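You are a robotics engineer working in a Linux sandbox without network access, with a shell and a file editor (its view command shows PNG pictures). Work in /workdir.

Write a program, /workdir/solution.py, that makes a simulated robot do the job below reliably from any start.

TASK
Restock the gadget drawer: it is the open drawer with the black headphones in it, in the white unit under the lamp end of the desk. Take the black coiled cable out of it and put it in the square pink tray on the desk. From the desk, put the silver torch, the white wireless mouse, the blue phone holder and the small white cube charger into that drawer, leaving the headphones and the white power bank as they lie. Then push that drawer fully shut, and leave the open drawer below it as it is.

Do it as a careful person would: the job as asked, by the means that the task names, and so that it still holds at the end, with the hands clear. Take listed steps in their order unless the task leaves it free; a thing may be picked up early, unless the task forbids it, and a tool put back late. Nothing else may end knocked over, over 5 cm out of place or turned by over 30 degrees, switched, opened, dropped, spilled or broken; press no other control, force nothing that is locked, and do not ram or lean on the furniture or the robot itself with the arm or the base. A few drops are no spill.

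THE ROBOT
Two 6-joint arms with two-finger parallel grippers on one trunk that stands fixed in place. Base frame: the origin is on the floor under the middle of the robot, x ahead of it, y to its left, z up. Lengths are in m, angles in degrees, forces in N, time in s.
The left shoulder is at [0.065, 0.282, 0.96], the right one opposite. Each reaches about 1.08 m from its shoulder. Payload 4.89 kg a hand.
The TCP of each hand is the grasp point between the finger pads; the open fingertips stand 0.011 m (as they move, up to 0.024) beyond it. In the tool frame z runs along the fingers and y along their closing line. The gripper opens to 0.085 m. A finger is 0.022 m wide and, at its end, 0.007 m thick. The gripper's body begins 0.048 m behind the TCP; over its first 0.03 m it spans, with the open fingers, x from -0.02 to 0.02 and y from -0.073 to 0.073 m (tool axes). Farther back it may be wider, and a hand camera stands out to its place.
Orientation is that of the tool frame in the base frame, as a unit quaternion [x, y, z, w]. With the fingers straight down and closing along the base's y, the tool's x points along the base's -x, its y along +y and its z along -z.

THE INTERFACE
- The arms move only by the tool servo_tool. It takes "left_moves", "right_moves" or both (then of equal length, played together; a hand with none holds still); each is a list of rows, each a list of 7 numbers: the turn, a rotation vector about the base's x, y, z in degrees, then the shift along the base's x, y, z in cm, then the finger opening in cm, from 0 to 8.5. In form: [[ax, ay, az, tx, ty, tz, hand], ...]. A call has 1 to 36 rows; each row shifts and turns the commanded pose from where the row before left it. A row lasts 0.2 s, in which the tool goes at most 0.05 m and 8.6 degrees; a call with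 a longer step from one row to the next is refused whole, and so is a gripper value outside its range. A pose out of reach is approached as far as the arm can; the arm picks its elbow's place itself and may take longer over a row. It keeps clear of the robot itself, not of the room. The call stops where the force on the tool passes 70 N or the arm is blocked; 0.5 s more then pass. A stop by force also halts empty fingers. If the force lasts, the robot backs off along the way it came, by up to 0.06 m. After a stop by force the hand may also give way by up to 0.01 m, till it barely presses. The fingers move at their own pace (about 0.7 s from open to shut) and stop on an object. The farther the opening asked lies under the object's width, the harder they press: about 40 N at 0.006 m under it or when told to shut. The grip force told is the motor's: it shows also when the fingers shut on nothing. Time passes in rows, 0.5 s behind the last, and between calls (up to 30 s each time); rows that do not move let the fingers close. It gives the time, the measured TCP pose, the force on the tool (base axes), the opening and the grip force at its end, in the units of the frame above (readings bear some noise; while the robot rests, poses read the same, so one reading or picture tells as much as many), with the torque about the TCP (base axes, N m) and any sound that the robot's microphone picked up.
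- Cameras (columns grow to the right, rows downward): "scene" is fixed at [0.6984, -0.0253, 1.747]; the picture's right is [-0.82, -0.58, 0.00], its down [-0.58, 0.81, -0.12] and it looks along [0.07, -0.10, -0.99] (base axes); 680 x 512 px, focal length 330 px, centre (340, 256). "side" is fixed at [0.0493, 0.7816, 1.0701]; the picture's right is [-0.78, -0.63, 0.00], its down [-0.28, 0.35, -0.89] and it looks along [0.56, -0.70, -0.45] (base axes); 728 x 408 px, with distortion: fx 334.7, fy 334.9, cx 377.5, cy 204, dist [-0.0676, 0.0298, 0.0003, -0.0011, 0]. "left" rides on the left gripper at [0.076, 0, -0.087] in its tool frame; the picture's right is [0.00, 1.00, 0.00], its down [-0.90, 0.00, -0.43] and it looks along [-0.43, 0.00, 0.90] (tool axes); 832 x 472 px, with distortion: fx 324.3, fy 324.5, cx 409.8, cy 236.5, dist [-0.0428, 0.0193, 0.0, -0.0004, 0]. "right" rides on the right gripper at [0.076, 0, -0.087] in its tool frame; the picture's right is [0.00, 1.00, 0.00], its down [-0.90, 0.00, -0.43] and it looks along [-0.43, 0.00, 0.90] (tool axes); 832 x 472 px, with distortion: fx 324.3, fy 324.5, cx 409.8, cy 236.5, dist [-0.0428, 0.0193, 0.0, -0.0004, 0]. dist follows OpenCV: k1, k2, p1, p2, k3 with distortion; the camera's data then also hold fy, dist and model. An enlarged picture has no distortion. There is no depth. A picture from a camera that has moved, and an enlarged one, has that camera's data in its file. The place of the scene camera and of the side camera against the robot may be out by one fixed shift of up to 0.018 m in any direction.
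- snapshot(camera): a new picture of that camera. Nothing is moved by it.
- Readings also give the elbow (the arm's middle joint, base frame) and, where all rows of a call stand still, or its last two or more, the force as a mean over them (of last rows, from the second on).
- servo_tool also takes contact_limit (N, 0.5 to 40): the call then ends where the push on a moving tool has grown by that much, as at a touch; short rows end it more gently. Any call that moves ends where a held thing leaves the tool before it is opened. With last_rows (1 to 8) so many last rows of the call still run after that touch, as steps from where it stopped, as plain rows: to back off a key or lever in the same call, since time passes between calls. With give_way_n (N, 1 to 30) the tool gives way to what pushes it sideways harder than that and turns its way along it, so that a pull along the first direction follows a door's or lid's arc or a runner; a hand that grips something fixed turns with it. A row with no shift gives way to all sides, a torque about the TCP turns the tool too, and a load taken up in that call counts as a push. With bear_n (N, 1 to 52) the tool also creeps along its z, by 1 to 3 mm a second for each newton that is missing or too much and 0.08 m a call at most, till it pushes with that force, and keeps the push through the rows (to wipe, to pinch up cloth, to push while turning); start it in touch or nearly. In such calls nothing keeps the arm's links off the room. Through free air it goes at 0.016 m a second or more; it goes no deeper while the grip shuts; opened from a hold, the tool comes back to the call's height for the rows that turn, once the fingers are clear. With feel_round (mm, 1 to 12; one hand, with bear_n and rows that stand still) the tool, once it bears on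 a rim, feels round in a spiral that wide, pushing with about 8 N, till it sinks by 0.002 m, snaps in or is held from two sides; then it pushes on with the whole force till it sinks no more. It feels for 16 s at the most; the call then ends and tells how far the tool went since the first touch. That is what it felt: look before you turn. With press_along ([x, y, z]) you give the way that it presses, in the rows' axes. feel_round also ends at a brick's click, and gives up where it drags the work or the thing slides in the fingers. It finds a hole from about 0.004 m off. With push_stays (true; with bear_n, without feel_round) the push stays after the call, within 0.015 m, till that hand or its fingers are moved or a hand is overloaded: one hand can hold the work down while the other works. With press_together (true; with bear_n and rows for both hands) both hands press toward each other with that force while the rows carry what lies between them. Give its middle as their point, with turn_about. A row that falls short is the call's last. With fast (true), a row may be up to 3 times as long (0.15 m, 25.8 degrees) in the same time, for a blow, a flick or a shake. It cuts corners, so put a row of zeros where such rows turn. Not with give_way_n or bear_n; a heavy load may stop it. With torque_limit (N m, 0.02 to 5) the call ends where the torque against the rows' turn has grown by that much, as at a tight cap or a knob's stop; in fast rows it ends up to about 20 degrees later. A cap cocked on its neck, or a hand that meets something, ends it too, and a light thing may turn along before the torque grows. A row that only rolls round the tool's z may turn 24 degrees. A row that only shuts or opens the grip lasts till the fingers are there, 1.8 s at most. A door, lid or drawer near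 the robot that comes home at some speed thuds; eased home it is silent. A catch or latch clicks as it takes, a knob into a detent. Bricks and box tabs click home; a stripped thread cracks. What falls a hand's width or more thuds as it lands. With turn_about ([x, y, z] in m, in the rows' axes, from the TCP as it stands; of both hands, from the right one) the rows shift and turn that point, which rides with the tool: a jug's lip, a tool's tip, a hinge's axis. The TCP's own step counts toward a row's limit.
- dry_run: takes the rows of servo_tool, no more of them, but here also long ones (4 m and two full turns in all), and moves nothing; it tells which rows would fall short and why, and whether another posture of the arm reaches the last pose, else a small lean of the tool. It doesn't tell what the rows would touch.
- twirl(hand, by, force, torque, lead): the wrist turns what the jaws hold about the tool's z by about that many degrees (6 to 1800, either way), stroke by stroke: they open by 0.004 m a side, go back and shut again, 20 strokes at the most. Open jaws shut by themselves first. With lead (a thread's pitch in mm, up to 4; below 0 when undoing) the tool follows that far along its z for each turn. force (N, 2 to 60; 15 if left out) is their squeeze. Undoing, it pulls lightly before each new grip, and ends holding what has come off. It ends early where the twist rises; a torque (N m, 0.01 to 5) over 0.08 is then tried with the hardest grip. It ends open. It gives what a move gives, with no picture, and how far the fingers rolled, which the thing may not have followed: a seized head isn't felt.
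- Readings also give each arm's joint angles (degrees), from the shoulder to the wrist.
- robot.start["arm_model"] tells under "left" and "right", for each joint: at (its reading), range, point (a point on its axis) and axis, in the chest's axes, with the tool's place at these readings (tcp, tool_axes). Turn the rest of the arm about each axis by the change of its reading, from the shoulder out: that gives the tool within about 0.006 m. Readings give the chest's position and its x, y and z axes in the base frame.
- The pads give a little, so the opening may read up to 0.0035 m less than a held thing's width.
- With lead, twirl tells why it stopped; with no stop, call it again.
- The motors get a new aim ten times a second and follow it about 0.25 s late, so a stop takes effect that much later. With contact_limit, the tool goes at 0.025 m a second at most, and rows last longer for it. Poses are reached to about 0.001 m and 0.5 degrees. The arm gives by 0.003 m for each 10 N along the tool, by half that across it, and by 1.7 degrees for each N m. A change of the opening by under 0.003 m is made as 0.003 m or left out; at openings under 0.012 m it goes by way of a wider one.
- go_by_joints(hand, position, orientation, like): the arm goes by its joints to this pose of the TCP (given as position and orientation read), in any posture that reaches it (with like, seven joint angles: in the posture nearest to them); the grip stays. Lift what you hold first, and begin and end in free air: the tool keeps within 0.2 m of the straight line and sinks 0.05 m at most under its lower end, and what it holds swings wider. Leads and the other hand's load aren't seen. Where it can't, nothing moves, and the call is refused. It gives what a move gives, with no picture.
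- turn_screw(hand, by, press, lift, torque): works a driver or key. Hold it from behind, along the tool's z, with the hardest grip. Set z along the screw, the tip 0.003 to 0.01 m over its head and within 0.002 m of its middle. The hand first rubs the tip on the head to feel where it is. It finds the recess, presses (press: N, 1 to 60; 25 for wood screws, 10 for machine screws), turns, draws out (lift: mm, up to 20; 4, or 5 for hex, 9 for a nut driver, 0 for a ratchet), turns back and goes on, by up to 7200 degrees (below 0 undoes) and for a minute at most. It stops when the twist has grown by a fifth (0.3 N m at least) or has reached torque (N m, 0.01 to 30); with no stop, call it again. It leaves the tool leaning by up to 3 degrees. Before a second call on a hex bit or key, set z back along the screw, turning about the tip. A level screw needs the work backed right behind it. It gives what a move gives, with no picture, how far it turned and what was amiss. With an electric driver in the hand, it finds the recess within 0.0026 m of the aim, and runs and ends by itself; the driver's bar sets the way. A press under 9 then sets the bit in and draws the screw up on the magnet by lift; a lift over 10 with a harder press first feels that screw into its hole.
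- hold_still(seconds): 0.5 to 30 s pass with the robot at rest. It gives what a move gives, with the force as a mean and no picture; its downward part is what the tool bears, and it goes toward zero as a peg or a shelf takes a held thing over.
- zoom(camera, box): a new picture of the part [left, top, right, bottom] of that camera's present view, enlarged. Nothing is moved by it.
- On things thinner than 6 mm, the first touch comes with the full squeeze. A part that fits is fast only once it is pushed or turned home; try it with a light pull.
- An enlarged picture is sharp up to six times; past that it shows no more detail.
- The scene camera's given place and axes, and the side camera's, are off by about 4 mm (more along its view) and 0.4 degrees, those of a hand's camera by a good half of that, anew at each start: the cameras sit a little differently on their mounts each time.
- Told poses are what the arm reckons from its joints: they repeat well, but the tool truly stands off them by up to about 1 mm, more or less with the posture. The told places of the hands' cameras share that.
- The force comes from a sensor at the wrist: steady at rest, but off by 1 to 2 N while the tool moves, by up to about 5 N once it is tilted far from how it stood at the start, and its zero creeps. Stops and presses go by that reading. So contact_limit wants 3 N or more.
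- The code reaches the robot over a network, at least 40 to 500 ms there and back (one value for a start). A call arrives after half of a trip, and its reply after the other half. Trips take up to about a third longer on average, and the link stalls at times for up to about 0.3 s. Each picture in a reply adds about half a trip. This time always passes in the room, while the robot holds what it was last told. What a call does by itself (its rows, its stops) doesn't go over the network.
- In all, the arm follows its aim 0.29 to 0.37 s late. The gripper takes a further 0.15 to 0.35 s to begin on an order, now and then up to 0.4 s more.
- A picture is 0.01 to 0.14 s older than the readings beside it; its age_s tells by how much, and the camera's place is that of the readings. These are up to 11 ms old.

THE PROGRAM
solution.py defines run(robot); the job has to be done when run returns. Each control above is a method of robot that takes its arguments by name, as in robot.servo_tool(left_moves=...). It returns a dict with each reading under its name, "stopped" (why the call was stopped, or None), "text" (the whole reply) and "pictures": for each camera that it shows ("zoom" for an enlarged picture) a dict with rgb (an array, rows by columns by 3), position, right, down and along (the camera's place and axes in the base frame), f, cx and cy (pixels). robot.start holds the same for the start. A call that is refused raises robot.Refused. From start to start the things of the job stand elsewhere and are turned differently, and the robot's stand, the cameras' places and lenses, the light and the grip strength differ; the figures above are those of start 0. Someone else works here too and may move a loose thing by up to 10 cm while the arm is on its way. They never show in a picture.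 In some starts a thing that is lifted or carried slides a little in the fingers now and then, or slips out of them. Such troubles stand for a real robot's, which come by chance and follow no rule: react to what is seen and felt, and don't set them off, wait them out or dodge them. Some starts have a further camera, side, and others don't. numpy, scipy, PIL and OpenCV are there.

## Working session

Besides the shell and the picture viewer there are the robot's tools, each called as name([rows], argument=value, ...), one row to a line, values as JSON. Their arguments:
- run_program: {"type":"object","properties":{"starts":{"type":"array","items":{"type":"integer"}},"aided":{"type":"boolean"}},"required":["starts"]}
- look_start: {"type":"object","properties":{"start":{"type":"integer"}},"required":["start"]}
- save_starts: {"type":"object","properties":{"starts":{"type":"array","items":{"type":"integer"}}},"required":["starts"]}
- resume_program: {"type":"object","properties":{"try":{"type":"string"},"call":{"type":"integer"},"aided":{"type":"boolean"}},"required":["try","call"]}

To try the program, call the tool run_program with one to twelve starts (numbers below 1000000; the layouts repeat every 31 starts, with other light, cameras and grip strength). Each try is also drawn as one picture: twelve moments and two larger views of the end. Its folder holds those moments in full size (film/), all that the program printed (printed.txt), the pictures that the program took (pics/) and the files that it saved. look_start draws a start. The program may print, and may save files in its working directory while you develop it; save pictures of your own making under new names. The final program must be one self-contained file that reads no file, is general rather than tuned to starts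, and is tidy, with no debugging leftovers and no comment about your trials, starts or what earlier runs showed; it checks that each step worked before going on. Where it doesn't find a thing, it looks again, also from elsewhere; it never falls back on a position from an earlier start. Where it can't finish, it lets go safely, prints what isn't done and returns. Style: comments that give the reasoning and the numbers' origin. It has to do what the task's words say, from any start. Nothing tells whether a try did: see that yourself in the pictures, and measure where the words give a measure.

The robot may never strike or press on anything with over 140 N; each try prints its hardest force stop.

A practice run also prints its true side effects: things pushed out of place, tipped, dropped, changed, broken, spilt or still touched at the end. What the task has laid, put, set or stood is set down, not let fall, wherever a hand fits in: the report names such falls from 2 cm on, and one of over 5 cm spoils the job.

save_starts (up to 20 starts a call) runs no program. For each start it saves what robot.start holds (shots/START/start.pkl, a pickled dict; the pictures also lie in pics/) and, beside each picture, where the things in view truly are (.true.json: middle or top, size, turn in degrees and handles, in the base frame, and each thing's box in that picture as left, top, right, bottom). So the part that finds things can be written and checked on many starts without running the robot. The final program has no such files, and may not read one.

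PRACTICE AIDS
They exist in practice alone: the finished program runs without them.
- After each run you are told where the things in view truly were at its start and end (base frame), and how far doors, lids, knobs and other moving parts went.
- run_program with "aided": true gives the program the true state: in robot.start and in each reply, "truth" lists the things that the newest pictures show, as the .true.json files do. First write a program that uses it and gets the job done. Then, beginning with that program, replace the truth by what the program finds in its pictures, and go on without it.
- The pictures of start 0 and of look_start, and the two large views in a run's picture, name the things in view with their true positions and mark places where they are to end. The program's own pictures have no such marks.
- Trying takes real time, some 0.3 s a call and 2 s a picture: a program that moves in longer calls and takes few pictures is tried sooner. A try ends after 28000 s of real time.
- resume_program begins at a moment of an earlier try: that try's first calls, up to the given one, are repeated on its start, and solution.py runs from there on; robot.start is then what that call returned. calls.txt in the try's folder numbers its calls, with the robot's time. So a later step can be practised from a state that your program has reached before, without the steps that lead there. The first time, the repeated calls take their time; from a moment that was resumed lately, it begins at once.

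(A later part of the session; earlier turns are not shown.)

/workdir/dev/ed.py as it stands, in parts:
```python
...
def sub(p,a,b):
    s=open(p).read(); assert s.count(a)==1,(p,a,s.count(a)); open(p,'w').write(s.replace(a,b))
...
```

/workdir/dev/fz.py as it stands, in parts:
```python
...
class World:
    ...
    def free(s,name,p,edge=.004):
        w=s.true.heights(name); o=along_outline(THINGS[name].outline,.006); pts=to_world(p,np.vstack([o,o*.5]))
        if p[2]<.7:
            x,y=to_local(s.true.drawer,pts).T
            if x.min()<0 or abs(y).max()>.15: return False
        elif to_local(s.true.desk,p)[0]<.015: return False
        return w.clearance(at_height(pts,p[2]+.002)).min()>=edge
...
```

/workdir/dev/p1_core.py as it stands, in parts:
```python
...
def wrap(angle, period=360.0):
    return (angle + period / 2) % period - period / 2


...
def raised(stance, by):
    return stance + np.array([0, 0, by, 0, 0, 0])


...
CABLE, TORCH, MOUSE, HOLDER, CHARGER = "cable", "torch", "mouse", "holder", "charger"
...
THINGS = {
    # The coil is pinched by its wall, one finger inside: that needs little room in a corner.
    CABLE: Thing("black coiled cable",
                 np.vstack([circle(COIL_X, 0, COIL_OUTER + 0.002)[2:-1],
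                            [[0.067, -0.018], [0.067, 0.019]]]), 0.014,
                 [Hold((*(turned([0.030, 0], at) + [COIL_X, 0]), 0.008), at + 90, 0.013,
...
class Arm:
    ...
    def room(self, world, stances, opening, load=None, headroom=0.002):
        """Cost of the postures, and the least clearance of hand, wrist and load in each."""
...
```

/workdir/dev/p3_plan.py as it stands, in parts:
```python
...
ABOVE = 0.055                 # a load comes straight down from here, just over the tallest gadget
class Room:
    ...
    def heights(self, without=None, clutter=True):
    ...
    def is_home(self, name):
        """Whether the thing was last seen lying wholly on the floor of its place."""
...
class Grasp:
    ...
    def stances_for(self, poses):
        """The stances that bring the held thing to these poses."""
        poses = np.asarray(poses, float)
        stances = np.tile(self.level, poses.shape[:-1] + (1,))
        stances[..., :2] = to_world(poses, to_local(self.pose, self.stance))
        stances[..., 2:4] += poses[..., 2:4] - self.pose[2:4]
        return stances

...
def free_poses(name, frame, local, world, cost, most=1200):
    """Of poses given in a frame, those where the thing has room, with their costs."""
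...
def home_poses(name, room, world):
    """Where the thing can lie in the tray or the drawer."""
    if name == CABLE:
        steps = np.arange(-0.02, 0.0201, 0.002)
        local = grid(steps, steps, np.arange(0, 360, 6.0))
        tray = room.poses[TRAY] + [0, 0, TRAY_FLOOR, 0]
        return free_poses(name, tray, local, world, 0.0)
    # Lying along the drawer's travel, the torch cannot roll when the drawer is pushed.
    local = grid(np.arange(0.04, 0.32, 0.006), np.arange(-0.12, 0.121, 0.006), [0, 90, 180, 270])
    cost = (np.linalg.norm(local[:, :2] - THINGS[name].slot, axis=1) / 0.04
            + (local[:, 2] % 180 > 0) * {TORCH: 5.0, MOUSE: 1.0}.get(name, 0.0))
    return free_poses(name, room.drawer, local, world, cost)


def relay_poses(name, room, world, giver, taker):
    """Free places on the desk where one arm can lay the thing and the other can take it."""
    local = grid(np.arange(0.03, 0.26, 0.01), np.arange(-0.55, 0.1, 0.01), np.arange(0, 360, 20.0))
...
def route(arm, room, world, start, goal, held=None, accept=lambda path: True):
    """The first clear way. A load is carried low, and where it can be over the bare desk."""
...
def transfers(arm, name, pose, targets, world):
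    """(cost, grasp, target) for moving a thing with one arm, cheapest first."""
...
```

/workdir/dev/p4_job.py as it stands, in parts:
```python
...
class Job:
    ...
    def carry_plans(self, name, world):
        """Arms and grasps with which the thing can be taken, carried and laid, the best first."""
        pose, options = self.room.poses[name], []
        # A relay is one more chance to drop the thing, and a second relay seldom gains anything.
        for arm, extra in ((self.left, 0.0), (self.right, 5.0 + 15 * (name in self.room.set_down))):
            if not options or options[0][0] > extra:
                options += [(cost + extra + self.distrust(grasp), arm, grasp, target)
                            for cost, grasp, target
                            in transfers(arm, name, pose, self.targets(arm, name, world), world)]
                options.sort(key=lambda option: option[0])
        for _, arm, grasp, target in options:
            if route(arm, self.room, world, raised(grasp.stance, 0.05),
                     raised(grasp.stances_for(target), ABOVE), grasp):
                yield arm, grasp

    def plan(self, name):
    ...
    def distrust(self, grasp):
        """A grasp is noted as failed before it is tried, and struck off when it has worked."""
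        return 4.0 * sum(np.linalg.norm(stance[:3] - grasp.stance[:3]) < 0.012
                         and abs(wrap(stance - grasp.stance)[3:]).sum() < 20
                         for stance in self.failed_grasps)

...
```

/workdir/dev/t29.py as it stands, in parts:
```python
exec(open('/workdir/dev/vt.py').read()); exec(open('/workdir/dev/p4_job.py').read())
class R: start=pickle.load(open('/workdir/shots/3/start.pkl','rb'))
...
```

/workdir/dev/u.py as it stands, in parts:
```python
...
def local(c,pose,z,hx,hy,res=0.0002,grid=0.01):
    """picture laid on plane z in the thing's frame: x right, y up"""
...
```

```bash
cd /workdir; export OMP_NUM_THREADS=1; cat dev/t30.py; cat dev/fz.py; EDGE=.004 TURN=10 python3 dev/t30.py 466 .05 .08 2>&1 | tail -60
```

```text
import sys,os; src=open('/workdir/dev/fz.py').read().split("if __name__")[0]; exec(src)
P=builtins.print
_tk=Job.take
def tk(self,arm,g):
    W.log.append(f'take {g.name} {arm.name} {g.pose.round(3)} hand {g.stance[3:].round()} cost {g.cost:.1f}'); _tk(self,arm,g)
Job.take=tk
_rl=Job.release
def rl(self,arm,g,t):
    W.log.append(f'  lay {t.round(3)}'); _rl(self,arm,g,t)
Job.release=rl
w=World(int(sys.argv[1]),float(sys.argv[2]),float(sys.argv[3])); run(w)
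P(*w.log,sep='\n'); P('desk',w.true.desk,'drawer',w.true.drawer)
"""stand-in robot: kinematics only, truth-based eyes; finds logic / planner traps"""
import sys,time,traceback,builtins; sys.path.insert(0,'/workdir/dev')
exec(open('/workdir/dev/t_plan.py').read().split("def play")[0])
V=False
class FakeView:
    def __init__(s,arm):
        st=arm.stance; A=tool_axes(st); s.position=st[:3]+A@Camera.MOUNT; s.axes=Camera.AXES@A.T
    def sees(s,p):
        r=(p[:3]-s.position)@s.axes.T
        if r[2]<.02 or abs(r[0]/r[2])>1.25 or abs(r[1]/r[2])>.72: return False
        if p[2]<.7 and s.position[2]>DESK_Z:       # hidden by the desk
            x=p[:2]+(s.position[:2]-p[:2])*(DESK_Z-p[2])/(s.position[2]-p[2])
            if to_local(W.true.desk,x)[0]>0: return False
        return True
    def hide(s,*a): pass
    def is_burnt_at(s,p): return False
class World:
    class Refused(Exception): pass
    def __init__(s,seed,slip,move):
        global W; W=s
        s.seed=seed; s.rng=np.random.default_rng(seed); lay=seed%31
        job=make(lay); s.true=job.room; s.start=dict(job.link.robot.start); s.state={k:v for k,v in s.start.items() if k not in('pictures',)}
        s.arms={a.name:a for a in job.arms}; s.joblink=job.link
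        s.cmd={n:(Rotation.from_quat(s.start[n+'_orientation']),np.array(s.start[n+'_position'])) for n in s.arms}
        s.width={n:.085 for n in s.arms}; s.held={n:None for n in s.arms}; s.slip,s.move=slip,move; s.log=[]; s.n=0; s.shut=False; s.pushing=False
        if seed>=31:
            for n in GADGETS+(CABLE,): s.scatter(n,.07 if n!=CABLE else .03,180)
    def free(s,name,p,edge=.004):
        w=s.true.heights(name); o=along_outline(THINGS[name].outline,.006); pts=to_world(p,np.vstack([o,o*.5]))
        if p[2]<.7:
            x,y=to_local(s.true.drawer,pts).T
            if x.min()<0 or abs(y).max()>.15: return False
        elif to_local(s.true.desk,p)[0]<.015: return False
        return w.clearance(at_height(pts,p[2]+.002)).min()>=edge
    def scatter(s,name,r,turn,p0=None,edge=.012,least=0.):
        p0=s.true.poses[name] if p0 is None else p0
        for k in range(400):
            a=s.rng.uniform(0,360); p=p0+np.r_[turned([s.rng.uniform(least,r+k*.0003),0],a),0,s.rng.uniform(-1,1)*(turn+k/2)]
            p[2]=s.true.floor_at(p)
            if s.free(name,p,edge): s.true.poses[name]=p; return True
        return False
    def stance(s,n):
        R,p=s.cmd[n]; return np.r_[p,Rotation.from_matrix(R.as_matrix()@FINGERS_DOWN).as_euler('ZYX',degrees=True)*[1,-1,1]]
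    def reachable(s,n,st):
        a=s.arms[n]; inward=np.r_[a.shoulder-st[:3],0,0,0]; inward/=np.linalg.norm(inward)
        return np.isfinite(a.posture(np.array([st,st+.004*inward,st-.01*inward,raised(st,.01),raised(st,-.01)]))[0]).any()
    def dry_run(s,**a):
        return dict(text='ok')
    def snapshot(s,camera): return {}
    def servo_tool(s,contact_limit=None,bear_n=None,**a):
        (k,rows),=a.items(); n=k.split('_')[0]; s.n+=1; stopped=None; text=''
        if len(rows)>36: raise s.Refused('rows')
        for r in rows:
            if np.linalg.norm(r[:3])>8.6 or np.linalg.norm(r[3:6])>5 or not 0<=r[6]<=8.5: raise s.Refused(f'row {r}')
        st=s.stance(n); tip=st[:3]+tool_axes(st)[:,2]*tip_reach(s.width[n]); perched=None
        for name in GADGETS:
            p=s.true.poses.get(name); pe=THINGS[name].perch
            if p is not None and not s.held[n] and abs(s.width[n]-pe.width)<.001:
                z=p[2]+pe.point[2]; d=tool_axes(st)[:,2]; xy=tip[:2]+d[:2]*(z-tip[2])/d[2]
                if np.linalg.norm(xy-to_world(p,pe.point[:2]))<.012 and abs(tip[2]-z)<.1: perched=name; zp=z
        if bear_n and perched:
            shift=np.sum(rows,0)[3:5]/100
            if np.linalg.norm(shift)>.005:
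                p=s.true.poses[perched]+np.r_[shift*s.rng.uniform(.85,1),0,0]; ok=s.free(perched,p,.0005); s.true.poses[perched]=p
                s.log.append(f'drag {perched} {shift.round(3)}' + ('' if ok else ' INTO SOMETHING'))
        world=s.true.heights(perched or (CABLE if not s.held[n] else None)); bumped=False; low=cv2.erode(world.height,np.ones((3,3)))
        for r in rows:
            old=s.cmd[n]; s.cmd[n]=(Rotation.from_rotvec(r[:3],degrees=True)*old[0],old[1]+np.array(r[3:6])/100); st=s.stance(n)
            if not s.pushing and not s.reachable(n,st): s.cmd[n]=old; text='out of reach'; s.log.append(f'REACH {n} {st.round(3)}'); break
            ask=r[6]/100; h=s.held[n]
            if h:
                p=h.pose_at(st); over=to_local(s.true.desk,p)[0]>0 and p[2]>.7; p_=p.copy(); p_[2]=DESK_Z if over else DRAWER_Z
                o=along_outline(THINGS[h.name].outline,.006); top=max(s.true.floor_at(p_),world.height[world.cells(to_world(p,o*.97))].max())
                if p[2]<top-.0005 and r[5]<0:
                    s.cmd[n]=(s.cmd[n][0],s.cmd[n][1]+[0,0,min(top-p[2],-r[5]/100)]); stopped='touch'
                    if contact_limit is None: s.log.append(f'HARD TOUCH {h.name}')
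                    break
                if ask>h.width+.001:
                    s.held[n]=None; p[2]=top; s.true.poses[h.name]=p
                    if top>s.true.floor_at(p_)+.003: s.log.append(f'LAID ON SOMETHING {h.name}')
                    s.width[n]=ask
                elif contact_limit is None and s.rng.random()<s.slip/30:
                    s.held[n]=None; s.width[n]=ask; x,y=to_local(s.true.drawer,p)
                    if over or (x>0 and abs(y)<.15): s.scatter(h.name,.03,60,p_,.002); s.log.append(f'slip {h.name} {s.true.poses.get(h.name,p).round(3)}')
                    else: s.log.append(f'slip FLOOR {h.name}')
                    stopped='left the tool'; break
                continue
            if ask<s.width[n]-.002 and len(rows)==1:
                for name in (CABLE,)+GADGETS:
                    p=s.true.poses.get(name)
                    if p is None or st[2]-p[2]>.045: continue
                    for hold in THINGS[name].holds:
                        if np.linalg.norm(to_world(p,hold.point[:2])-st[:2])<.016 and abs(wrap(st[3]-p[3]-hold.turn,180))<12 and ask<hold.width<s.width[n] and not s.held[n]:
                            s.held[n]=Grasp(name,s.true.poses.pop(name),st,hold.width,0,0); s.width[n]=hold.width
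                if s.held[n]: continue
            s.width[n]=ask
            if perched and contact_limit and (st[:3]+tool_axes(st)[:,2]*tip_reach(ask))[2]<zp-.001: s.cmd[n]=old; stopped='touch'; break
            if s.pushing:
                shut=to_local(s.true.drawer,s.true.desk)[0]+OVERHANG
                if contact_limit and to_local(s.true.drawer,st)[0]>shut-.025: s.shut=True; stopped='touch'; break
            elif not bumped and not any('slip' in l for l in s.log[-1:]):
                pts=st[:3]+hand_balls(ask)[:,:3]@tool_axes(st).T
                hit=low[world.cells(pts)]>pts[:,2]+.001
                if hit.any():
                    if contact_limit: s.cmd[n]=old; stopped='touch'; break
                    s.log.append(f'BUMP {n} {st.round(3)} open {ask:.3f} at {pts[hit][0].round(3)} top {low[world.cells(pts)][hit][0]:.3f} balls {np.flatnonzero(hit)}'); bumped=True
        for m in s.arms:
            if m==n:
                R,p=s.cmd[m]; R=Rotation.from_rotvec(s.rng.normal(0,.15,3),degrees=True)*R; p=p+s.rng.normal(0,.0003,3)
                s.state[m+'_position']=p.tolist(); s.state[m+'_orientation']=R.as_quat().tolist(); s.cmd[m]=(R,p)
            s.state[m+'_gripper_width']=s.width[m]; s.state[m+'_gripper_force']=30. if s.held[m] else 0.
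        return dict(s.state,stopped=stopped,text=text)
def noisy(p): return p+np.r_[W.rng.normal(0,.0008,2),0,W.rng.normal(0,.5)]
def look(self,arm):
    name=sys._getframe(1).f_locals.get('name')
    if name in W.true.poses and W.true.poses[name][2]>.7 and not W.true.is_home(name) and W.rng.random()<W.move:
        W.scatter(name,.09,float(os.environ.get("TURN",25)),least=.03,edge=float(os.environ.get("EDGE",.012))); W.log.append(f'moved {name} {W.true.poses[name].round(3)}')
    return FakeView(arm)
def seen(name,views,near,r):
    p=W.true.poses.get(name)
    return p is not None and any(v.sees(p) for v in views) and np.linalg.norm(p[:3]-near[:3])<r
def fit_near(name,views,pose): return (noisy(W.true.poses[name]),.8) if seen(name,views,pose,.015) else (pose,.1)
def ff(self,views): self.room.drawer,self.room.desk=noisy(W.true.drawer)*[1,1,1,.3],W.true.desk+np.r_[W.rng.normal(0,.002,2),0,0]; self.room.desk[3]=self.room.drawer[3]; return True
def survey(self,views,names,z):
    frame,xr,yr=self.room.surface(z)
    leads=[]
    for n in names:
        p=W.true.poses.get(n)
        if p is not None and abs(p[2]-frame[2])<.01 and any(v.sees(p) for v in views):
            x,y=to_local(frame,p)
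            if xr[0]<x<xr[1] and yr[0]<y<yr[1]:
                if n in BYSTANDERS or W.rng.random()<.8: self.note(n,noisy(p),.8)
                else: leads.append((n,noisy(p)))
    return leads
Eyes.look=look; Eyes.find_furniture=ff; Eyes.survey=survey; Eyes.drawer_gap=lambda s,v:0. if W.shut else .05
Eyes.find_near=lambda s,name,v,pose:(noisy(W.true.poses[name]),.8) if seen(name,[v],pose,.13) else (None,0.)
Eyes.fit_near=lambda s,*a:fit_near(*a)
Eyes.fit_at=lambda s,name,v,pose:(*fit_near(name,[v],pose),float(v.sees(pose)))
Eyes.update_held=lambda s,h,st,v:s.refresh(v)
Eyes.mark_clutter=lambda s,v:setattr(s.room,'clutter',W.true.clutter)
Eyes.survey_drawer=lambda s,views,names:s.survey(views,[n for n in IN_DRAWER if n in names],DRAWER_Z)
_sd=Job.shut_drawer
def sd(self): W.pushing=True; _sd(self)
Job.shut_drawer=sd
def print(*a):
    t=' '.join(map(str,a))
    if t not in W.log[-3:]: W.log.append(t)
    if 'neither' in t or 'no free' in t or 'no clear' in t:
        f=f'/tmp/fz/{W.seed}_{[k for k in N if THINGS[k].title in t and k] or ""}.pkl'.replace("'",'').replace('[','').replace(']','')
        if not os.path.exists(f): pickle.dump(dict(lay=W.seed%31,poses=W.true.poses,text=t),open(f,'wb'))
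import os; os.makedirs('/tmp/fz',exist_ok=True)
def plain(l): return l[:4] in ('slip','move','The ') or 'slipped' in l or 'not close' in l
if __name__=='__main__':
    a,b,slip,move=int(sys.argv[1]),int(sys.argv[2]),float(sys.argv[3]),float(sys.argv[4]); good=0
    for seed in range(a,b):
        w=World(seed,slip,move); p0={k:v.copy() for k,v in w.true.poses.items()}; t=time.process_time()
        try: run(w)
        except Exception: w.log.append('CRASH '+traceback.format_exc())
        ok=w.shut and all(w.true.is_home(n) for n in (CABLE,)+GADGETS); good+=ok
        odd=[l for l in w.log if not plain(l)]
        if not ok or odd or b-a==1 or w.log[-1][:3]!='The':
            builtins.print(seed,'OK' if ok else 'FAIL',w.n,'calls %.0fs'%(time.process_time()-t)); [builtins.print('     ',l[:1500 if 'CRASH' in l else 190]) for k,l in enumerate(w.log) if b-a==1 or not plain(l) or not all(map(plain,w.log[k+1:k+3])) and l[:4] in('slip','move')]
            builtins.print('      left:',{n:(w.true.poses[n]-np.r_[w.true.desk[:2],0,0]).round(3).tolist() for n in (CABLE,)+GADGETS if n in w.true.poses and not w.true.is_home(n)},'desk',w.true.desk[:2],flush=True)
    builtins.print('good',good,'of',b-a,'cpu',round(time.process_time()))
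take cable left [  0.423   0.238   0.287 -10.968] hand [319. -28.  -0.] cost 2.0
  lay [  0.882  -0.122   0.738 150.358]
moved torch [  0.782  -0.325   0.734 171.969]
Trouble: neither arm can take the silver torch where it lies
drag mouse [0.043 0.025]
take mouse right [  0.839  -0.252   0.734 169.005] hand [349.   7.   0.] cost 1.1
  lay [  0.853   0.021   0.734 219.974]
take mouse left [  0.851   0.021   0.734 219.971] hand [400.   7.   0.] cost 0.1
  lay [  0.578   0.198   0.287 179.974]
take holder left [   0.778    0.038    0.734 -297.574] hand [-298.    0.    0.] cost 0.0
  lay [  0.464   0.204   0.287 269.974]
moved charger [  0.788  -0.008   0.734 217.211]
take charger left [  0.788  -0.009   0.734 217.073] hand [397.   0.   0.] cost 1.0
  lay [  0.524   0.264   0.287 179.974]
take torch right [  0.78   -0.325   0.734 172.455] hand [352.   0.   0.] cost 0.0
  lay [  0.843   0.001   0.734 179.974]
moved torch [  0.901  -0.024   0.734 172.158]
drag torch [-0.005  0.019]
take torch right [  0.895  -0.005   0.734 172.152] hand [352.  14.   0.] cost 1.1
  lay [  0.843   0.001   0.734 179.974]
moved torch [  0.861   0.081   0.734 172.683]
take torch right [  0.862   0.081   0.734 172.003] hand [352.  14.   0.] cost 3.4
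  lay [  0.843   0.001   0.734 179.974]
take torch right [  0.84   -0.      0.734 180.573] hand [361.   7.   0.] cost 0.1
  lay [  0.843   0.001   0.734 179.974]
moved torch [  0.879  -0.012   0.734 177.104]
take torch right [  0.88   -0.012   0.734 176.642] hand [357.   7.   0.] cost 3.7
  lay [  0.843   0.001   0.734 179.974]
take torch right [  0.841   0.001   0.734 180.344] hand [360.   7.   0.] cost 0.1
  lay [  0.843   0.001   0.734 179.974]
take torch right [  0.844   0.      0.734 180.257] hand [360.   7.   0.] cost 0.1
  lay [  0.843   0.001   0.734 179.974]
take torch right [  0.844  -0.      0.734 179.501] hand [360.   7.   0.] cost 0.1
  lay [  0.843   0.001   0.734 179.974]
take torch right [  0.842   0.002   0.734 181.676] hand [362.   7.   0.] cost 0.1
  lay [  0.843   0.001   0.734 179.974]
Not done: the silver torch is not in the drawer; the drawer is not shut
desk [0.74  0.2   0.734 0.   ] drawer [0.34  0.2   0.287 0.   ]
```

```bash
cd /workdir; cat dev/p1_core.py
```

```text
"""Restocks the gadget drawer: the cable to the tray, four gadgets to the drawer, the drawer shut.

Only the hands' cameras are used: they are always there, and close up they place a thing to a
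millimetre or two. Things are found by fitting their outlines and markings to the pictures, and
every move is planned against a height map of what has been seen. A thing is looked at again just
before the grasp and after it is set down; fingers and loads come down by touch. Only the left arm
reaches into the drawer, so the right arm passes things on by way of the desk.

Lengths are in metres, angles in degrees, forces in newtons.
"""
import collections
import itertools
from dataclasses import dataclass, field

import cv2
import numpy as np
from scipy.spatial.transform import Rotation

# ----------------------------------------------------------------------------------------------
# The furniture's own sizes, as measured on it. Where it stands is found in the pictures.
# The drawer's frame has its origin in the middle of the front's outer face, x into the unit.
# ----------------------------------------------------------------------------------------------
DESK_Z = 0.734
DRAWER_Z = 0.287              # the drawer's floor
WALL_Z = 0.412                # top of its side walls
FRONT_Z = 0.430               # top of its front, beside the grip notch
FRONT_THICK = 0.016
INNER_HALF, OUTER_HALF, FRONT_HALF = 0.145, 0.157, 0.159
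OVERHANG = 0.012              # of the desk's edge over the fronts of shut drawers
TRAY_HALF = np.array([0.075, 0.065])
TRAY_HEIGHT, TRAY_WALL, TRAY_FLOOR = 0.030, 0.004, 0.004

WIDE_OPEN = 0.085             # the grippers' largest opening
MOST_ROWS = 36                # in one call of servo_tool
STRIDE = 0.045                # of a row in free air: just under the 0.05 that a row may go


class Stuck(Exception):
    """A step cannot be done from the present state."""


class Lost(Stuck):
    """A thing is seen nowhere."""


class Slipped(Stuck):
    """A thing has left the fingers."""


# ----------------------------------------------------------------------------------------------
# Geometry. A pose is (x, y, z of the surface under the thing, yaw); a stance of a hand is
# (x, y, z, yaw, pitch, roll) with zero angles for fingers down and the camera on the robot's
# side. Pitch turns about the closing line, so it keeps both pads flat on an upright side.
# ----------------------------------------------------------------------------------------------
FINGERS_DOWN = np.diag([-1.0, 1.0, -1.0])


def wrap(angle, period=360.0):
    return (angle + period / 2) % period - period / 2


def turned(xy, yaw):
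    c, s = np.cos(np.radians(yaw)), np.sin(np.radians(yaw))
    xy = np.asarray(xy, float)
    return np.stack([c * xy[..., 0] - s * xy[..., 1], s * xy[..., 0] + c * xy[..., 1]], -1)


def to_world(pose, xy):
    pose = np.asarray(pose, float)
    return pose[..., :2] + turned(xy, pose[..., 3])


def to_local(pose, xy):
    return turned(np.asarray(xy, float)[..., :2] - pose[:2], -pose[3])


def at_height(xy, z):
    xy = np.asarray(xy, float)
    return np.concatenate([xy, np.broadcast_to(z, xy.shape[:-1])[..., None]], -1)


def rectangle(x0, x1, y0, y1):
    return np.array([[x0, y0], [x1, y0], [x1, y1], [x0, y1]], float)


def circle(x, y, radius, count=16):
    return np.array([x, y]) + turned([radius, 0.0], np.arange(count) * 360.0 / count)


def along_outline(corners, spacing):
    """Evenly spaced points round a polygon."""
    closed = np.vstack([corners, corners[:1]])
    length = np.r_[0, np.cumsum(np.linalg.norm(np.diff(closed, axis=0), axis=1))]
    at = np.linspace(0, length[-1], max(8, int(length[-1] / spacing)), endpoint=False)
    return np.stack([np.interp(at, length, column) for column in closed.T], -1)


def grid(*ranges):
    return np.stack(np.meshgrid(*ranges, indexing="ij"), -1).reshape(-1, len(ranges))


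def in_parts(function, rows, most=1500):
    """Applies a function to a long array part by part, which keeps its work small in memory."""
    return np.concatenate([function(part) for part in np.array_split(rows, 1 + len(rows) // most)])


def tool_axes(stance):
    angles = np.asarray(stance, float)[..., 3:] * [1, -1, 1]
    matrices = Rotation.from_euler("ZYX", angles.reshape(-1, 3), degrees=True).as_matrix()
    return (matrices @ FINGERS_DOWN).reshape(angles.shape[:-1] + (3, 3))


def raised(stance, by):
    return stance + np.array([0, 0, by, 0, 0, 0])


def backed(stance, by):
    """The stance drawn back along the fingers."""
    stance = np.array(stance, float)
    stance[..., :3] -= np.asarray(by)[..., None] * tool_axes(stance)[..., 2]
    return stance


def tip_reach(opening):
    """How far the fingertips stand beyond the TCP: 11 mm when open, 24 mm when shut."""
    return np.interp(opening, [0, 0.035, 0.06, 0.085], [0.024, 0.023, 0.019, 0.011])


def hand_balls(opening):
    """The hand's outer shape as rows of x, y, z, radius in the tool frame.

    Finger, body and camera have the sizes of the robot's data; the links between finger and body,
    which swing out with the opening, are measured on the hand.
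    """
    tip, half = tip_reach(opening), opening / 2
    link_y, link_z = 0.061 + 0.15 * opening, -0.058 - 0.25 * opening
    balls = []
    for side in (-1, 1):
        # Across a fingertip the points lie too close for the tray's thin wall to pass between.
        for out, back in [(0, 0), (0.0035, 0), (0.007, 0), (0.010, 0.006), (0.013, 0.006)]:
            balls += [[x, side * (half + out), tip - back, 0] for x in (-0.011, 0.0, 0.011)]
        for x in (-0.017, 0.0, 0.017):
            balls += [[x, side * (half + 0.032), tip - 0.043, 0], [x, side * link_y, link_z, 0]]
        # The camera stands out on one side of the gripper, a socket on the other.
        balls += [[x, side * 0.015, z, 0] for x, z in
                  [(0.066, -0.095), (0.089, -0.083), (0.101, -0.104), (-0.053, -0.084),
                   (0.02, -0.048), (-0.02, -0.048), (0.04, -0.078), (-0.04, -0.078)]]
    balls += [[0, 0, z, 0.04] for z in (-0.118, -0.15, -0.18, -0.21, -0.25, -0.28)]
    return np.array(balls)


# ----------------------------------------------------------------------------------------------
# The things, as measured on them. Outlines are in each thing's own frame, x along its length.
# A hold's cost grows with its distance from the thing's middle, where it hangs most steadily.
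# The slots share out the drawer's front half with room for the fingers between the things; where
# a slot is taken, the nearest free place is used.
# ----------------------------------------------------------------------------------------------
@dataclass
class Hold:
    """One way to take a thing: the point between the pads and the hand's yaw on the thing."""
    point: tuple
    turn: float
    width: float
    cost: float = 0.0


@dataclass
class Thing:
    title: str
    outline: np.ndarray
    height: float
    holds: list = field(default_factory=list)
    slot: tuple = None        # where it is best laid, along the drawer, in the drawer's frame
    most_roll: float = 0.0    # of the hand, with the upper fingertip still low on its side
    perch: Hold = None        # where the fingertips rest to drag it: off its keys, astride its top


COIL_X, COIL_OUTER, COIL_INNER = -0.020, 0.0355, 0.0255          # the cable's middle and radii
CABLE, TORCH, MOUSE, HOLDER, CHARGER = "cable", "torch", "mouse", "holder", "charger"
TRAY, HEADPHONES, POWER_BANK, MUG, BOTTLE = "tray", "headphones", "power bank", "mug", "bottle"
GADGETS = (TORCH, MOUSE, HOLDER, CHARGER)
BYSTANDERS = (HEADPHONES, POWER_BANK, MUG, BOTTLE)       # only to be kept clear of


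def mirrored(half_outline):
    """A whole outline, anticlockwise, from its left half listed from back to front."""
    half_outline = np.array(half_outline, float)
    return np.vstack([half_outline * [1, -1], half_outline[::-1]])


THINGS = {
    # The coil is pinched by its wall, one finger inside: that needs little room in a corner.
    CABLE: Thing("black coiled cable",
                 np.vstack([circle(COIL_X, 0, COIL_OUTER + 0.002)[2:-1],
                            [[0.067, -0.018], [0.067, 0.019]]]), 0.014,
                 [Hold((*(turned([0.030, 0], at) + [COIL_X, 0]), 0.008), at + 90, 0.013,
                       0.3 * abs(at) / 90 + 0.5 * (abs(at) == 60))
                  for at in (60, 90, 120, 150, 180, -150, -120, -90, -60)]),
    TORCH: Thing("silver torch",
                 mirrored([[-0.084, 0.015], [0.022, 0.015], [0.048, 0.022], [0.084, 0.022]]), 0.044,
                 [Hold((0, 0, 0.022), 0, 0.030), Hold((-0.015, 0, 0.022), 0, 0.030, 1.5),
                  Hold((-0.035, 0, 0.022), 0, 0.030, 6.0)],
                 (0.125, 0.066), 21, Hold((-0.020, 0, 0.028), 0, 0.020)),
    MOUSE: Thing("white wireless mouse",
                 mirrored([[-0.053, 0.010], [-0.042, 0.024], [-0.020, 0.032], [0.036, 0.029],
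                           [0.053, 0.017]]), 0.035,
                 [Hold((x, 0, 0.015), 0, 0.060, cost) for x, cost in [(-0.004, 0), (0.010, 2),
                                                                      (0.024, 5), (-0.018, 4)]],
                 (0.238, 0.0), 14, Hold((-0.016, 0, 0.031), 0, 0.030)),
    HOLDER: Thing("blue phone holder",
                  mirrored([[-0.0295, 0.009], [-0.017, 0.023], [0.017, 0.023], [0.0295, 0.009]]),
                  0.023,
                  [Hold((0, 0, 0.012), 0, 0.046), Hold((0, 0, 0.012), 90, 0.059, 0.6)],
                  (0.125, 0.004), 14, Hold((0, 0, 0.023), 0, 0.016)),
    CHARGER: Thing("small white cube charger",
                   mirrored([[-0.0225, 0.007], [-0.0075, 0.014], [0.0225, 0.014]]), 0.026,
                   [Hold((0.0075, 0, 0.013), 0, 0.028), Hold((0, 0, 0.013), 90, 0.045, 2.5)],
                   (0.235, -0.075), 14, Hold((0.0075, 0, 0.026), 0, 0.012)),
    TRAY: Thing("pink tray", rectangle(-1, 1, -1, 1) * TRAY_HALF, TRAY_HEIGHT),
    HEADPHONES: Thing("black headphones",
                      mirrored([[0.0, 0.0], [0.0, 0.048], [-0.092, 0.048], [-0.092, 0.083],
                                [0.04, 0.083], [0.092, 0.03]]), 0.075),
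    POWER_BANK: Thing("white power bank", rectangle(-0.070, 0.070, -0.034, 0.034), 0.017),
    MUG: Thing("mug", circle(0, 0, 0.048), 0.097),
    BOTTLE: Thing("bottle", circle(0, 0, 0.040), 0.217),
}


# ----------------------------------------------------------------------------------------------
# Free space
# ----------------------------------------------------------------------------------------------
class HeightMap:
    """The room as seen from above: every cell is solid up to its height.

    Whatever is clear at one height is then clear above it too, so a hand that fits at the
    bottom of a vertical move fits all the way.
    """
    CELL = 0.002
    ORIGIN = np.array([0.1, -0.9])        # with the shape, all that the arms reach of the room
    SHAPE = (650, 800)

    def __init__(self):
        self.height = np.full(self.SHAPE, DRAWER_Z, np.float32)      # no hand goes any lower
        self.levels = self.distances = None

    def cells(self, xy):
        index = np.rint((xy[..., :2] - self.ORIGIN) / self.CELL).astype(int)
        return tuple(np.clip(index[..., k], 0, self.SHAPE[k] - 1) for k in (0, 1))

    def add_mask(self, mask, top):
        self.height[mask] = np.maximum(self.height[mask], top)

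    def add(self, pose, outline, top):
        corners = (to_world(pose, outline) - self.ORIGIN)[:, ::-1] / self.CELL
        mask = np.zeros(self.SHAPE, np.uint8)
        cv2.fillPoly(mask, [np.rint(corners * 16).astype(np.int32)], 1, shift=4)
        self.add_mask(mask > 0, top)

    def clearance(self, points):
        """Sideways distance from each point to the nearest solid that reaches its height."""
        if self.levels is None:
            self.levels = np.unique(self.height)
            # In half cells, as bytes; the last layer is for points over everything.
            self.distances = np.full((len(self.levels) + 1, *self.SHAPE), 255, np.uint8)
            for layer, level in zip(self.distances, self.levels):
                free = (self.height < level).astype(np.uint8)
                cells = cv2.distanceTransform(free, cv2.DIST_L2, 5)
                layer[:] = cv2.convertScaleAbs(cells.clip(0, 200), alpha=2)
        level = np.searchsorted(self.levels, points[..., 2])
        return self.distances[(level, *self.cells(points))] * (self.CELL / 2)


# ----------------------------------------------------------------------------------------------
# One arm: its reach, and how it is moved
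# ----------------------------------------------------------------------------------------------
class Arm:
    """The lengths of its links are taken from the model that the robot gives of itself."""

    def __init__(self, name, link):
        self.name, self.link = name, link
        self.opening = WIDE_OPEN
        model = link.robot.start["arm_model"][name]
        point, axis = np.array(model["point"]), np.array(model["axis"])
        across = axis[1]

        def in_plane(a, b):
            return np.linalg.norm(np.cross(a - b, across))

        self.shoulder = point[0] + link.robot.start["chest position"]
        self.upper, self.fore = in_plane(point[3], point[1]), in_plane(point[4], point[3])
        self.offset = (point[6] - point[0]) @ across
        self.wrist = abs((point[6] - point[5]) @ axis[5])
        self.tool = abs((np.array(model["tcp"]) - point[5]) @ axis[6])

    def reading(self, key):
        return self.link.state[f"{self.name}_{key}"]

    @property
    def stance(self):
        axes = Rotation.from_quat(self.reading("orientation")).as_matrix()
        angles = Rotation.from_matrix(axes @ FINGERS_DOWN).as_euler("ZYX", degrees=True)
        return self.unwound(np.r_[self.reading("position"), angles * [1, -1, 1]])

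    def posture(self, stances):
        """Solves the arm, elbow up as it starts, for an array of stances.

        Returns a cost that grows toward the end of its reach (infinite beyond it or a joint's
        range), balls round its wrist and forearm, and its heading.
        """
        axes = tool_axes(stances)
        fingers = axes[..., 2]
        centre = stances[..., :3] - self.tool * fingers
        x, y, _ = np.moveaxis(centre - self.shoulder, -1, 0)
        heading = np.arctan2(y, x) - np.arcsin(np.clip(self.offset / np.hypot(x, y), -1, 1))
        out = np.stack([np.cos(heading), np.sin(heading), 0 * heading], -1)
        across = np.cross([0, 0, 1], out)
        link = np.cross(fingers, across)
        link /= np.linalg.norm(link, axis=-1, keepdims=True)
        knuckle = centre - self.wrist * link
        wrist = knuckle - self.offset * across
        radial, rise = ((wrist - self.shoulder) * out).sum(-1), wrist[..., 2] - self.shoulder[2]
        cos_bend = ((radial ** 2 + rise ** 2 - self.upper ** 2 - self.fore ** 2)
                    / (2 * self.upper * self.fore))
        bend = np.arccos(np.clip(cos_bend, -1, 1))
        lift = np.arctan2(radial, rise) - np.arctan2(self.fore * np.sin(bend),
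                                                     self.upper + self.fore * np.cos(bend))
        elbow = self.shoulder + self.upper * (np.sin(lift)[..., None] * out
                                              + np.cos(lift)[..., None] * [0, 0, 1])
        flex = lift + bend + np.arctan2(link[..., 2], (link * out).sum(-1))
        spin = np.arccos(np.clip(-(axes[..., 0] * link).sum(-1), -1, 1))
        lift, bend, flex, spin = np.degrees([lift, bend, flex, spin])
        balls = np.stack([(centre + knuckle) / 2, knuckle, (knuckle + wrist) / 2, wrist,
                          0.75 * wrist + 0.25 * elbow, (wrist + elbow) / 2, elbow], -2)
        # The limits keep some degrees off the ends of the joints' ranges, and the wrist off the
        # plate that the arms stand on.
        at_plate = ((balls[..., 0] < np.interp(balls[..., 2], [0.64, 0.70], [0.16, 0.235]))
                    & (abs(balls[..., 2] - 0.78) < 0.135))
        fits = ((bend > 11) & (bend < 158) & (lift < 109) & (flex < 255) & (spin < 168)
                & ~at_plate[..., :4].any(-1))
        cost = (np.maximum(0, 32 - bend) / 10) ** 2 + (np.maximum(0, spin - 100) / 60) ** 2
        return np.where(fits, cost, np.inf), balls, np.degrees(heading)

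    def unwound(self, stance):
        """The same stance with the yaw that the last joint reaches without passing its stop."""
        heading = self.posture(stance)[2]
        stance = stance.copy()
        stance[..., 3] = heading + wrap(stance[..., 3] - heading)
        return stance

    def within_reach(self, stance):
        """The stance, drawn toward the shoulder if the arm would be at full stretch."""
        inward = np.r_[self.shoulder[:2] - stance[:2], np.zeros(4)]
        stances = stance + np.linspace(0, 0.15, 16)[:, None] * inward
        return stances[np.argmax(self.posture(stances)[0] < 1.5)]

    def room(self, world, stances, opening, load=None, headroom=0.002):
        """Cost of the postures, and the least clearance of hand, wrist and load in each."""
        cost, links, _ = self.posture(stances)
        room = np.zeros(cost.shape)
        fits = np.isfinite(cost)
        balls = hand_balls(opening)
        if load is not None:
            balls = np.vstack([balls, np.c_[load, np.zeros(len(load))]])
        chosen = stances[fits]
        points = chosen[:, None, :3] + balls[:, :3] @ np.swapaxes(tool_axes(chosen), -1, -2)
        points = np.concatenate([points, links[fits]], 1)
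        radius = np.r_[balls[:, 3], np.full(links.shape[-2], 0.06)]      # over the links' girth
        points[..., 2] -= radius + headroom
        room[fits] = (world.clearance(points) - radius).min(-1, initial=1.0)
        return cost, room

    def rows(self, path, step):
        """Rows for servo_tool through the stances of a path, easing in and out of each leg.

        A row goes one step at most, and turns by 8 of the 8.6 degrees that it may.
        """
        stances = [path[0]]
        for a, b in zip(path, path[1:]):
            size = max(np.linalg.norm(b[:3] - a[:3]) / step, np.abs(b[3:] - a[3:]).sum() / 8.0)
            if size > 0.02:
                easing = [0.4] if size > 1.5 else []
                count = max(1, int(np.ceil(size - 2 * sum(easing))))
                share = np.cumsum(easing + [1.0] * count + easing)
                stances += [a + (b - a) * part for part in share / share[-1]]
        stances = np.array(stances if len(stances) > 1 else stances * 2)
        axes = tool_axes(stances)
        turns = Rotation.from_matrix(axes[1:] @ np.swapaxes(axes[:-1], 1, 2))
        return np.c_[turns.as_rotvec(degrees=True), np.diff(stances[:, :3], axis=0) * 100,
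                     np.full(len(turns), self.opening * 100)].tolist()

    def can_follow(self, path):
        """Asks the robot itself, which knows its own body better than the model above."""
        rows = self.rows(path, STRIDE)
        if len(rows) > MOST_ROWS:
            rows = self.merged(rows, int(np.ceil(len(rows) / MOST_ROWS)))
        reply = self.link.robot.dry_run(**{f"{self.name}_moves": rows})
        return "fall short" not in reply["text"]

    @staticmethod
    def merged(rows, count):
        """Every so many rows as one: a dry run takes long rows, but no more of them."""
        result = []
        for first in range(0, len(rows), count):
            part = np.array(rows[first:first + count])
            turn = Rotation.identity()
            for row in part:
                turn = Rotation.from_rotvec(row[:3], degrees=True) * turn
            result.append([*turn.as_rotvec(degrees=True), *part[:, 3:6].sum(0), part[-1, 6]])
        return np.array(result).tolist()

    def follow(self, path, step=STRIDE, **options):
        """Moves through the stances. False if the robot stopped or fell short on the way."""
        rows = self.rows([self.stance] + [self.unwound(stance) for stance in path], step)
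        for first in range(0, len(rows), MOST_ROWS):
            moves = {f"{self.name}_moves": rows[first:first + MOST_ROWS]}
            reply = self.link.servo(**moves, **options)
            if reply["stopped"] or "out of reach" in reply["text"]:
                return False
        return True

    def set_opening(self, opening):
        self.opening = float(np.clip(opening, 0, WIDE_OPEN))
        self.link.servo(**{f"{self.name}_moves": [[0, 0, 0, 0, 0, 0, self.opening * 100]]})

    def grips(self):
        """Whether the fingers press on something. Shut, they also press on each other."""
        return self.reading("gripper_force") > 2 and self.reading("gripper_width") > 0.003


class Link:
    """The robot, with its latest readings."""

    def __init__(self, robot):
        self.robot, self.state = robot, robot.start

    def servo(self, **arguments):
        self.state = self.robot.servo_tool(**arguments)
        return self.state
```

```bash
cd /workdir; export OMP_NUM_THREADS=1; cat dev/ed.py; python3 - <<'E'
import sys; sys.path.insert(0,'/workdir/dev')
from ed import *
sub('p3_plan.py','''            + (local[:, 2] % 180 > 0) * {TORCH: 5.0, MOUSE: 1.0}.get(name, 0.0))
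    return free_poses(name, room.drawer, local, world, cost)''','''            + (local[:, 2] % 180 > 0) * {TORCH: 5.0, MOUSE: 1.0}.get(name, 0.0))
    # Should the torch come late, few places are long enough for it: its strip is kept free.
    if name != TORCH and not room.is_home(TORCH):
        strip = THINGS[TORCH].outline.max(0) + 0.03
        cost = cost + 6.0 * (abs(local[:, :2] - THINGS[TORCH].slot) < strip).all(1)
    return free_poses(name, room.drawer, local, world, cost)''')
sub('p4_job.py','''        for _, arm, grasp, target in options:
            if route(arm, self.room, world, raised(grasp.stance, 0.05),
                     raised(grasp.stances_for(target), ABOVE), grasp):
                yield arm, grasp''','''        for _, arm, grasp, target in options:
            gains = np.linalg.norm((target - pose)[:3]) > 0.01 or abs(wrap(target - pose)[3]) > 10
            if gains and route(arm, self.room, world, raised(grasp.stance, 0.05),
                               raised(grasp.stances_for(target), ABOVE), grasp):
                yield arm, grasp''')
E
for s in 466 453; do EDGE=.004 TURN=10 python3 dev/t30.py $s .05 .08 2>&1 | tail -40; done
```

```text
import os; os.chdir('/workdir/dev')
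def sub(p,a,b):
    s=open(p).read(); assert s.count(a)==1,(p,a,s.count(a)); open(p,'w').write(s.replace(a,b))
def between(p,a,b,new):
    s=open(p).read(); i=s.index(a); j=s.index(b,i) if b else len(s); open(p,'w').write(s[:i]+new+s[j:])
take cable left [  0.423   0.238   0.287 -10.968] hand [319. -28.  -0.] cost 2.0
  lay [  0.882  -0.122   0.738 150.358]
moved torch [  0.782  -0.325   0.734 171.969]
Trouble: neither arm can take the silver torch where it lies
drag mouse [0.043 0.025]
take mouse right [  0.839  -0.252   0.734 169.005] hand [349.   7.   0.] cost 1.1
  lay [  0.853   0.021   0.734 219.974]
take mouse left [  0.851   0.021   0.734 219.971] hand [400.   7.   0.] cost 0.1
  lay [  0.578   0.198   0.287 179.974]
take holder left [   0.778    0.038    0.734 -297.574] hand [-298.    0.    0.] cost 0.0
  lay [  0.464   0.204   0.287 269.974]
moved charger [  0.788  -0.008   0.734 217.211]
take charger left [  0.788  -0.009   0.734 217.073] hand [397. -14.   0.] cost 1.7
  lay [  0.584   0.09    0.287 269.974]
take torch right [  0.783  -0.324   0.734 172.273] hand [352.   0.   0.] cost 0.0
  lay [  0.843   0.001   0.734 179.974]
take torch left [  0.843  -0.001   0.734 179.937] hand [360.   7.   0.] cost 0.1
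  lay [  0.506   0.264   0.287 179.974]
The drawer is restocked and shut.
desk [0.74  0.2   0.734 0.   ] drawer [0.34  0.2   0.287 0.   ]
take cable left [  0.441   0.325   0.287 151.169] hand [361.  -7.  -0.] cost 0.8
  lay [  0.87   -0.014   0.738 336.045]
take torch right [  0.852  -0.416   0.734 153.547] hand [334. -14.   0.] cost 0.3
Trouble: no free place was found for the silver torch
take torch right [  0.852  -0.415   0.734 153.216] hand [333. -14.   0.] cost 0.3
take torch right [  0.852  -0.418   0.734 153.529] hand [334. -14.   0.] cost 0.3
take torch right [  0.853  -0.418   0.734 151.917] hand [332. -14.   0.] cost 0.3
Trouble: no free place was found for the silver torch
take mouse left [   0.817   -0.154    0.734 -151.175] hand [29. 14. -7.] cost 2.7
  lay [  0.577   0.3     0.287 179.761]
take holder left [  0.841   0.113   0.734 -31.028] hand [-31.  14.   0.] cost 0.3
  lay [ 0.464  0.306  0.287 89.761]
take charger left [  0.964   0.104   0.734 -83.555] hand [-84.  21.   7.] cost 3.0
  lay [ 0.577  0.234  0.287 -0.239]
moved torch [  0.803  -0.411   0.734 146.641]
take torch right [  0.803  -0.41    0.734 146.912] hand [327.  14.   0.] cost 0.3
  lay [  0.839   0.099   0.734 179.761]
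take torch left [  0.84    0.097   0.734 179.367] hand [359.   0.   0.] cost 0.0
  lay [  0.506   0.366   0.287 179.761]
The drawer is restocked and shut.
desk [0.74  0.3   0.734 0.   ] drawer [0.34  0.3   0.287 0.   ]
```

```bash
cd /workdir; export OMP_NUM_THREADS=1; python3 - <<'E'
import sys; sys.path.insert(0,'/workdir/dev')
from ed import *
sub('p4_job.py','''            if not options or options[0][0] > extra:
                options += [(cost + extra + self.distrust(grasp), arm, grasp, target)
                            for cost, grasp, target
                            in transfers(arm, name, pose, self.targets(arm, name, world), world)]
''','''            if not options or options[0][0] > extra:
                targets = self.targets(arm, name, self.room.heights(name))
                options += [(cost + extra + self.distrust(grasp), arm, grasp, target)
                            for cost, grasp, target in transfers(arm, name, pose, targets, world)]
''')
E
cd /workdir; EDGE=.004 TURN=10 python3 dev/t30.py 453 .05 .08 2>&1 | tail -40;  EDGE=.004 TURN=10 timeout 500 python3 dev/fz.py 600 635 .05 .08 2>&1 | tail -60
```

```text
take cable left [  0.441   0.325   0.287 151.169] hand [361.  -7.  -0.] cost 0.8
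  lay [  0.87   -0.014   0.738 336.045]
Trouble: neither arm can take the silver torch where it lies
take mouse left [   0.817   -0.153    0.734 -151.191] hand [29. 14. -7.] cost 2.7
  lay [  0.577   0.3     0.287 179.761]
take holder left [  0.841   0.113   0.734 -31.221] hand [-31.  14.   0.] cost 0.3
  lay [ 0.464  0.306  0.287 89.761]
take charger left [  0.963   0.104   0.734 -84.385] hand [ 96. -35.   0.] cost 2.4
  lay [  0.403   0.301   0.287 179.761]
take torch right [  0.853  -0.417   0.734 154.154] hand [334.  14.   0.] cost 0.3
  lay [  0.839   0.099   0.734 179.761]
take torch left [  0.838   0.099   0.734 178.559] hand [359.   0.   0.] cost 0.0
slip torch [  0.841   0.11    0.734 168.689]
Trouble: the silver torch slipped out of the fingers
moved torch [  0.915   0.102   0.734 176.856]
take torch left [  0.916   0.102   0.734 177.511] hand [358.   7.   0.] cost 0.1
  lay [  0.5     0.366   0.287 179.761]
The drawer is restocked and shut.
desk [0.74  0.3   0.734 0.   ] drawer [0.34  0.3   0.287 0.   ]
608 OK 141 calls 23s
      moved mouse [  0.76    0.003   0.734 -90.604]
      Trouble: the white wireless mouse is not seen twice in one place
      drag mouse [0.   0.07]
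      left: {} desk [0.74 0.3 ]
615 OK 137 calls 13s
      moved torch [   0.732    0.022    0.734 -153.037]
      drag mouse [-0.005 -0.019]
      left: {} desk [0.69 0.2 ]
627 OK 111 calls 11s
      slip torch [  0.945   0.02    0.734 173.611]
      REACH left [   0.917    0.01     0.869 -155.042  -18.568   -5.737]
      Trouble: the left hand was stopped on its way
      left: {} desk [0.74 0.25]
good 35 of 35 cpu 396
```

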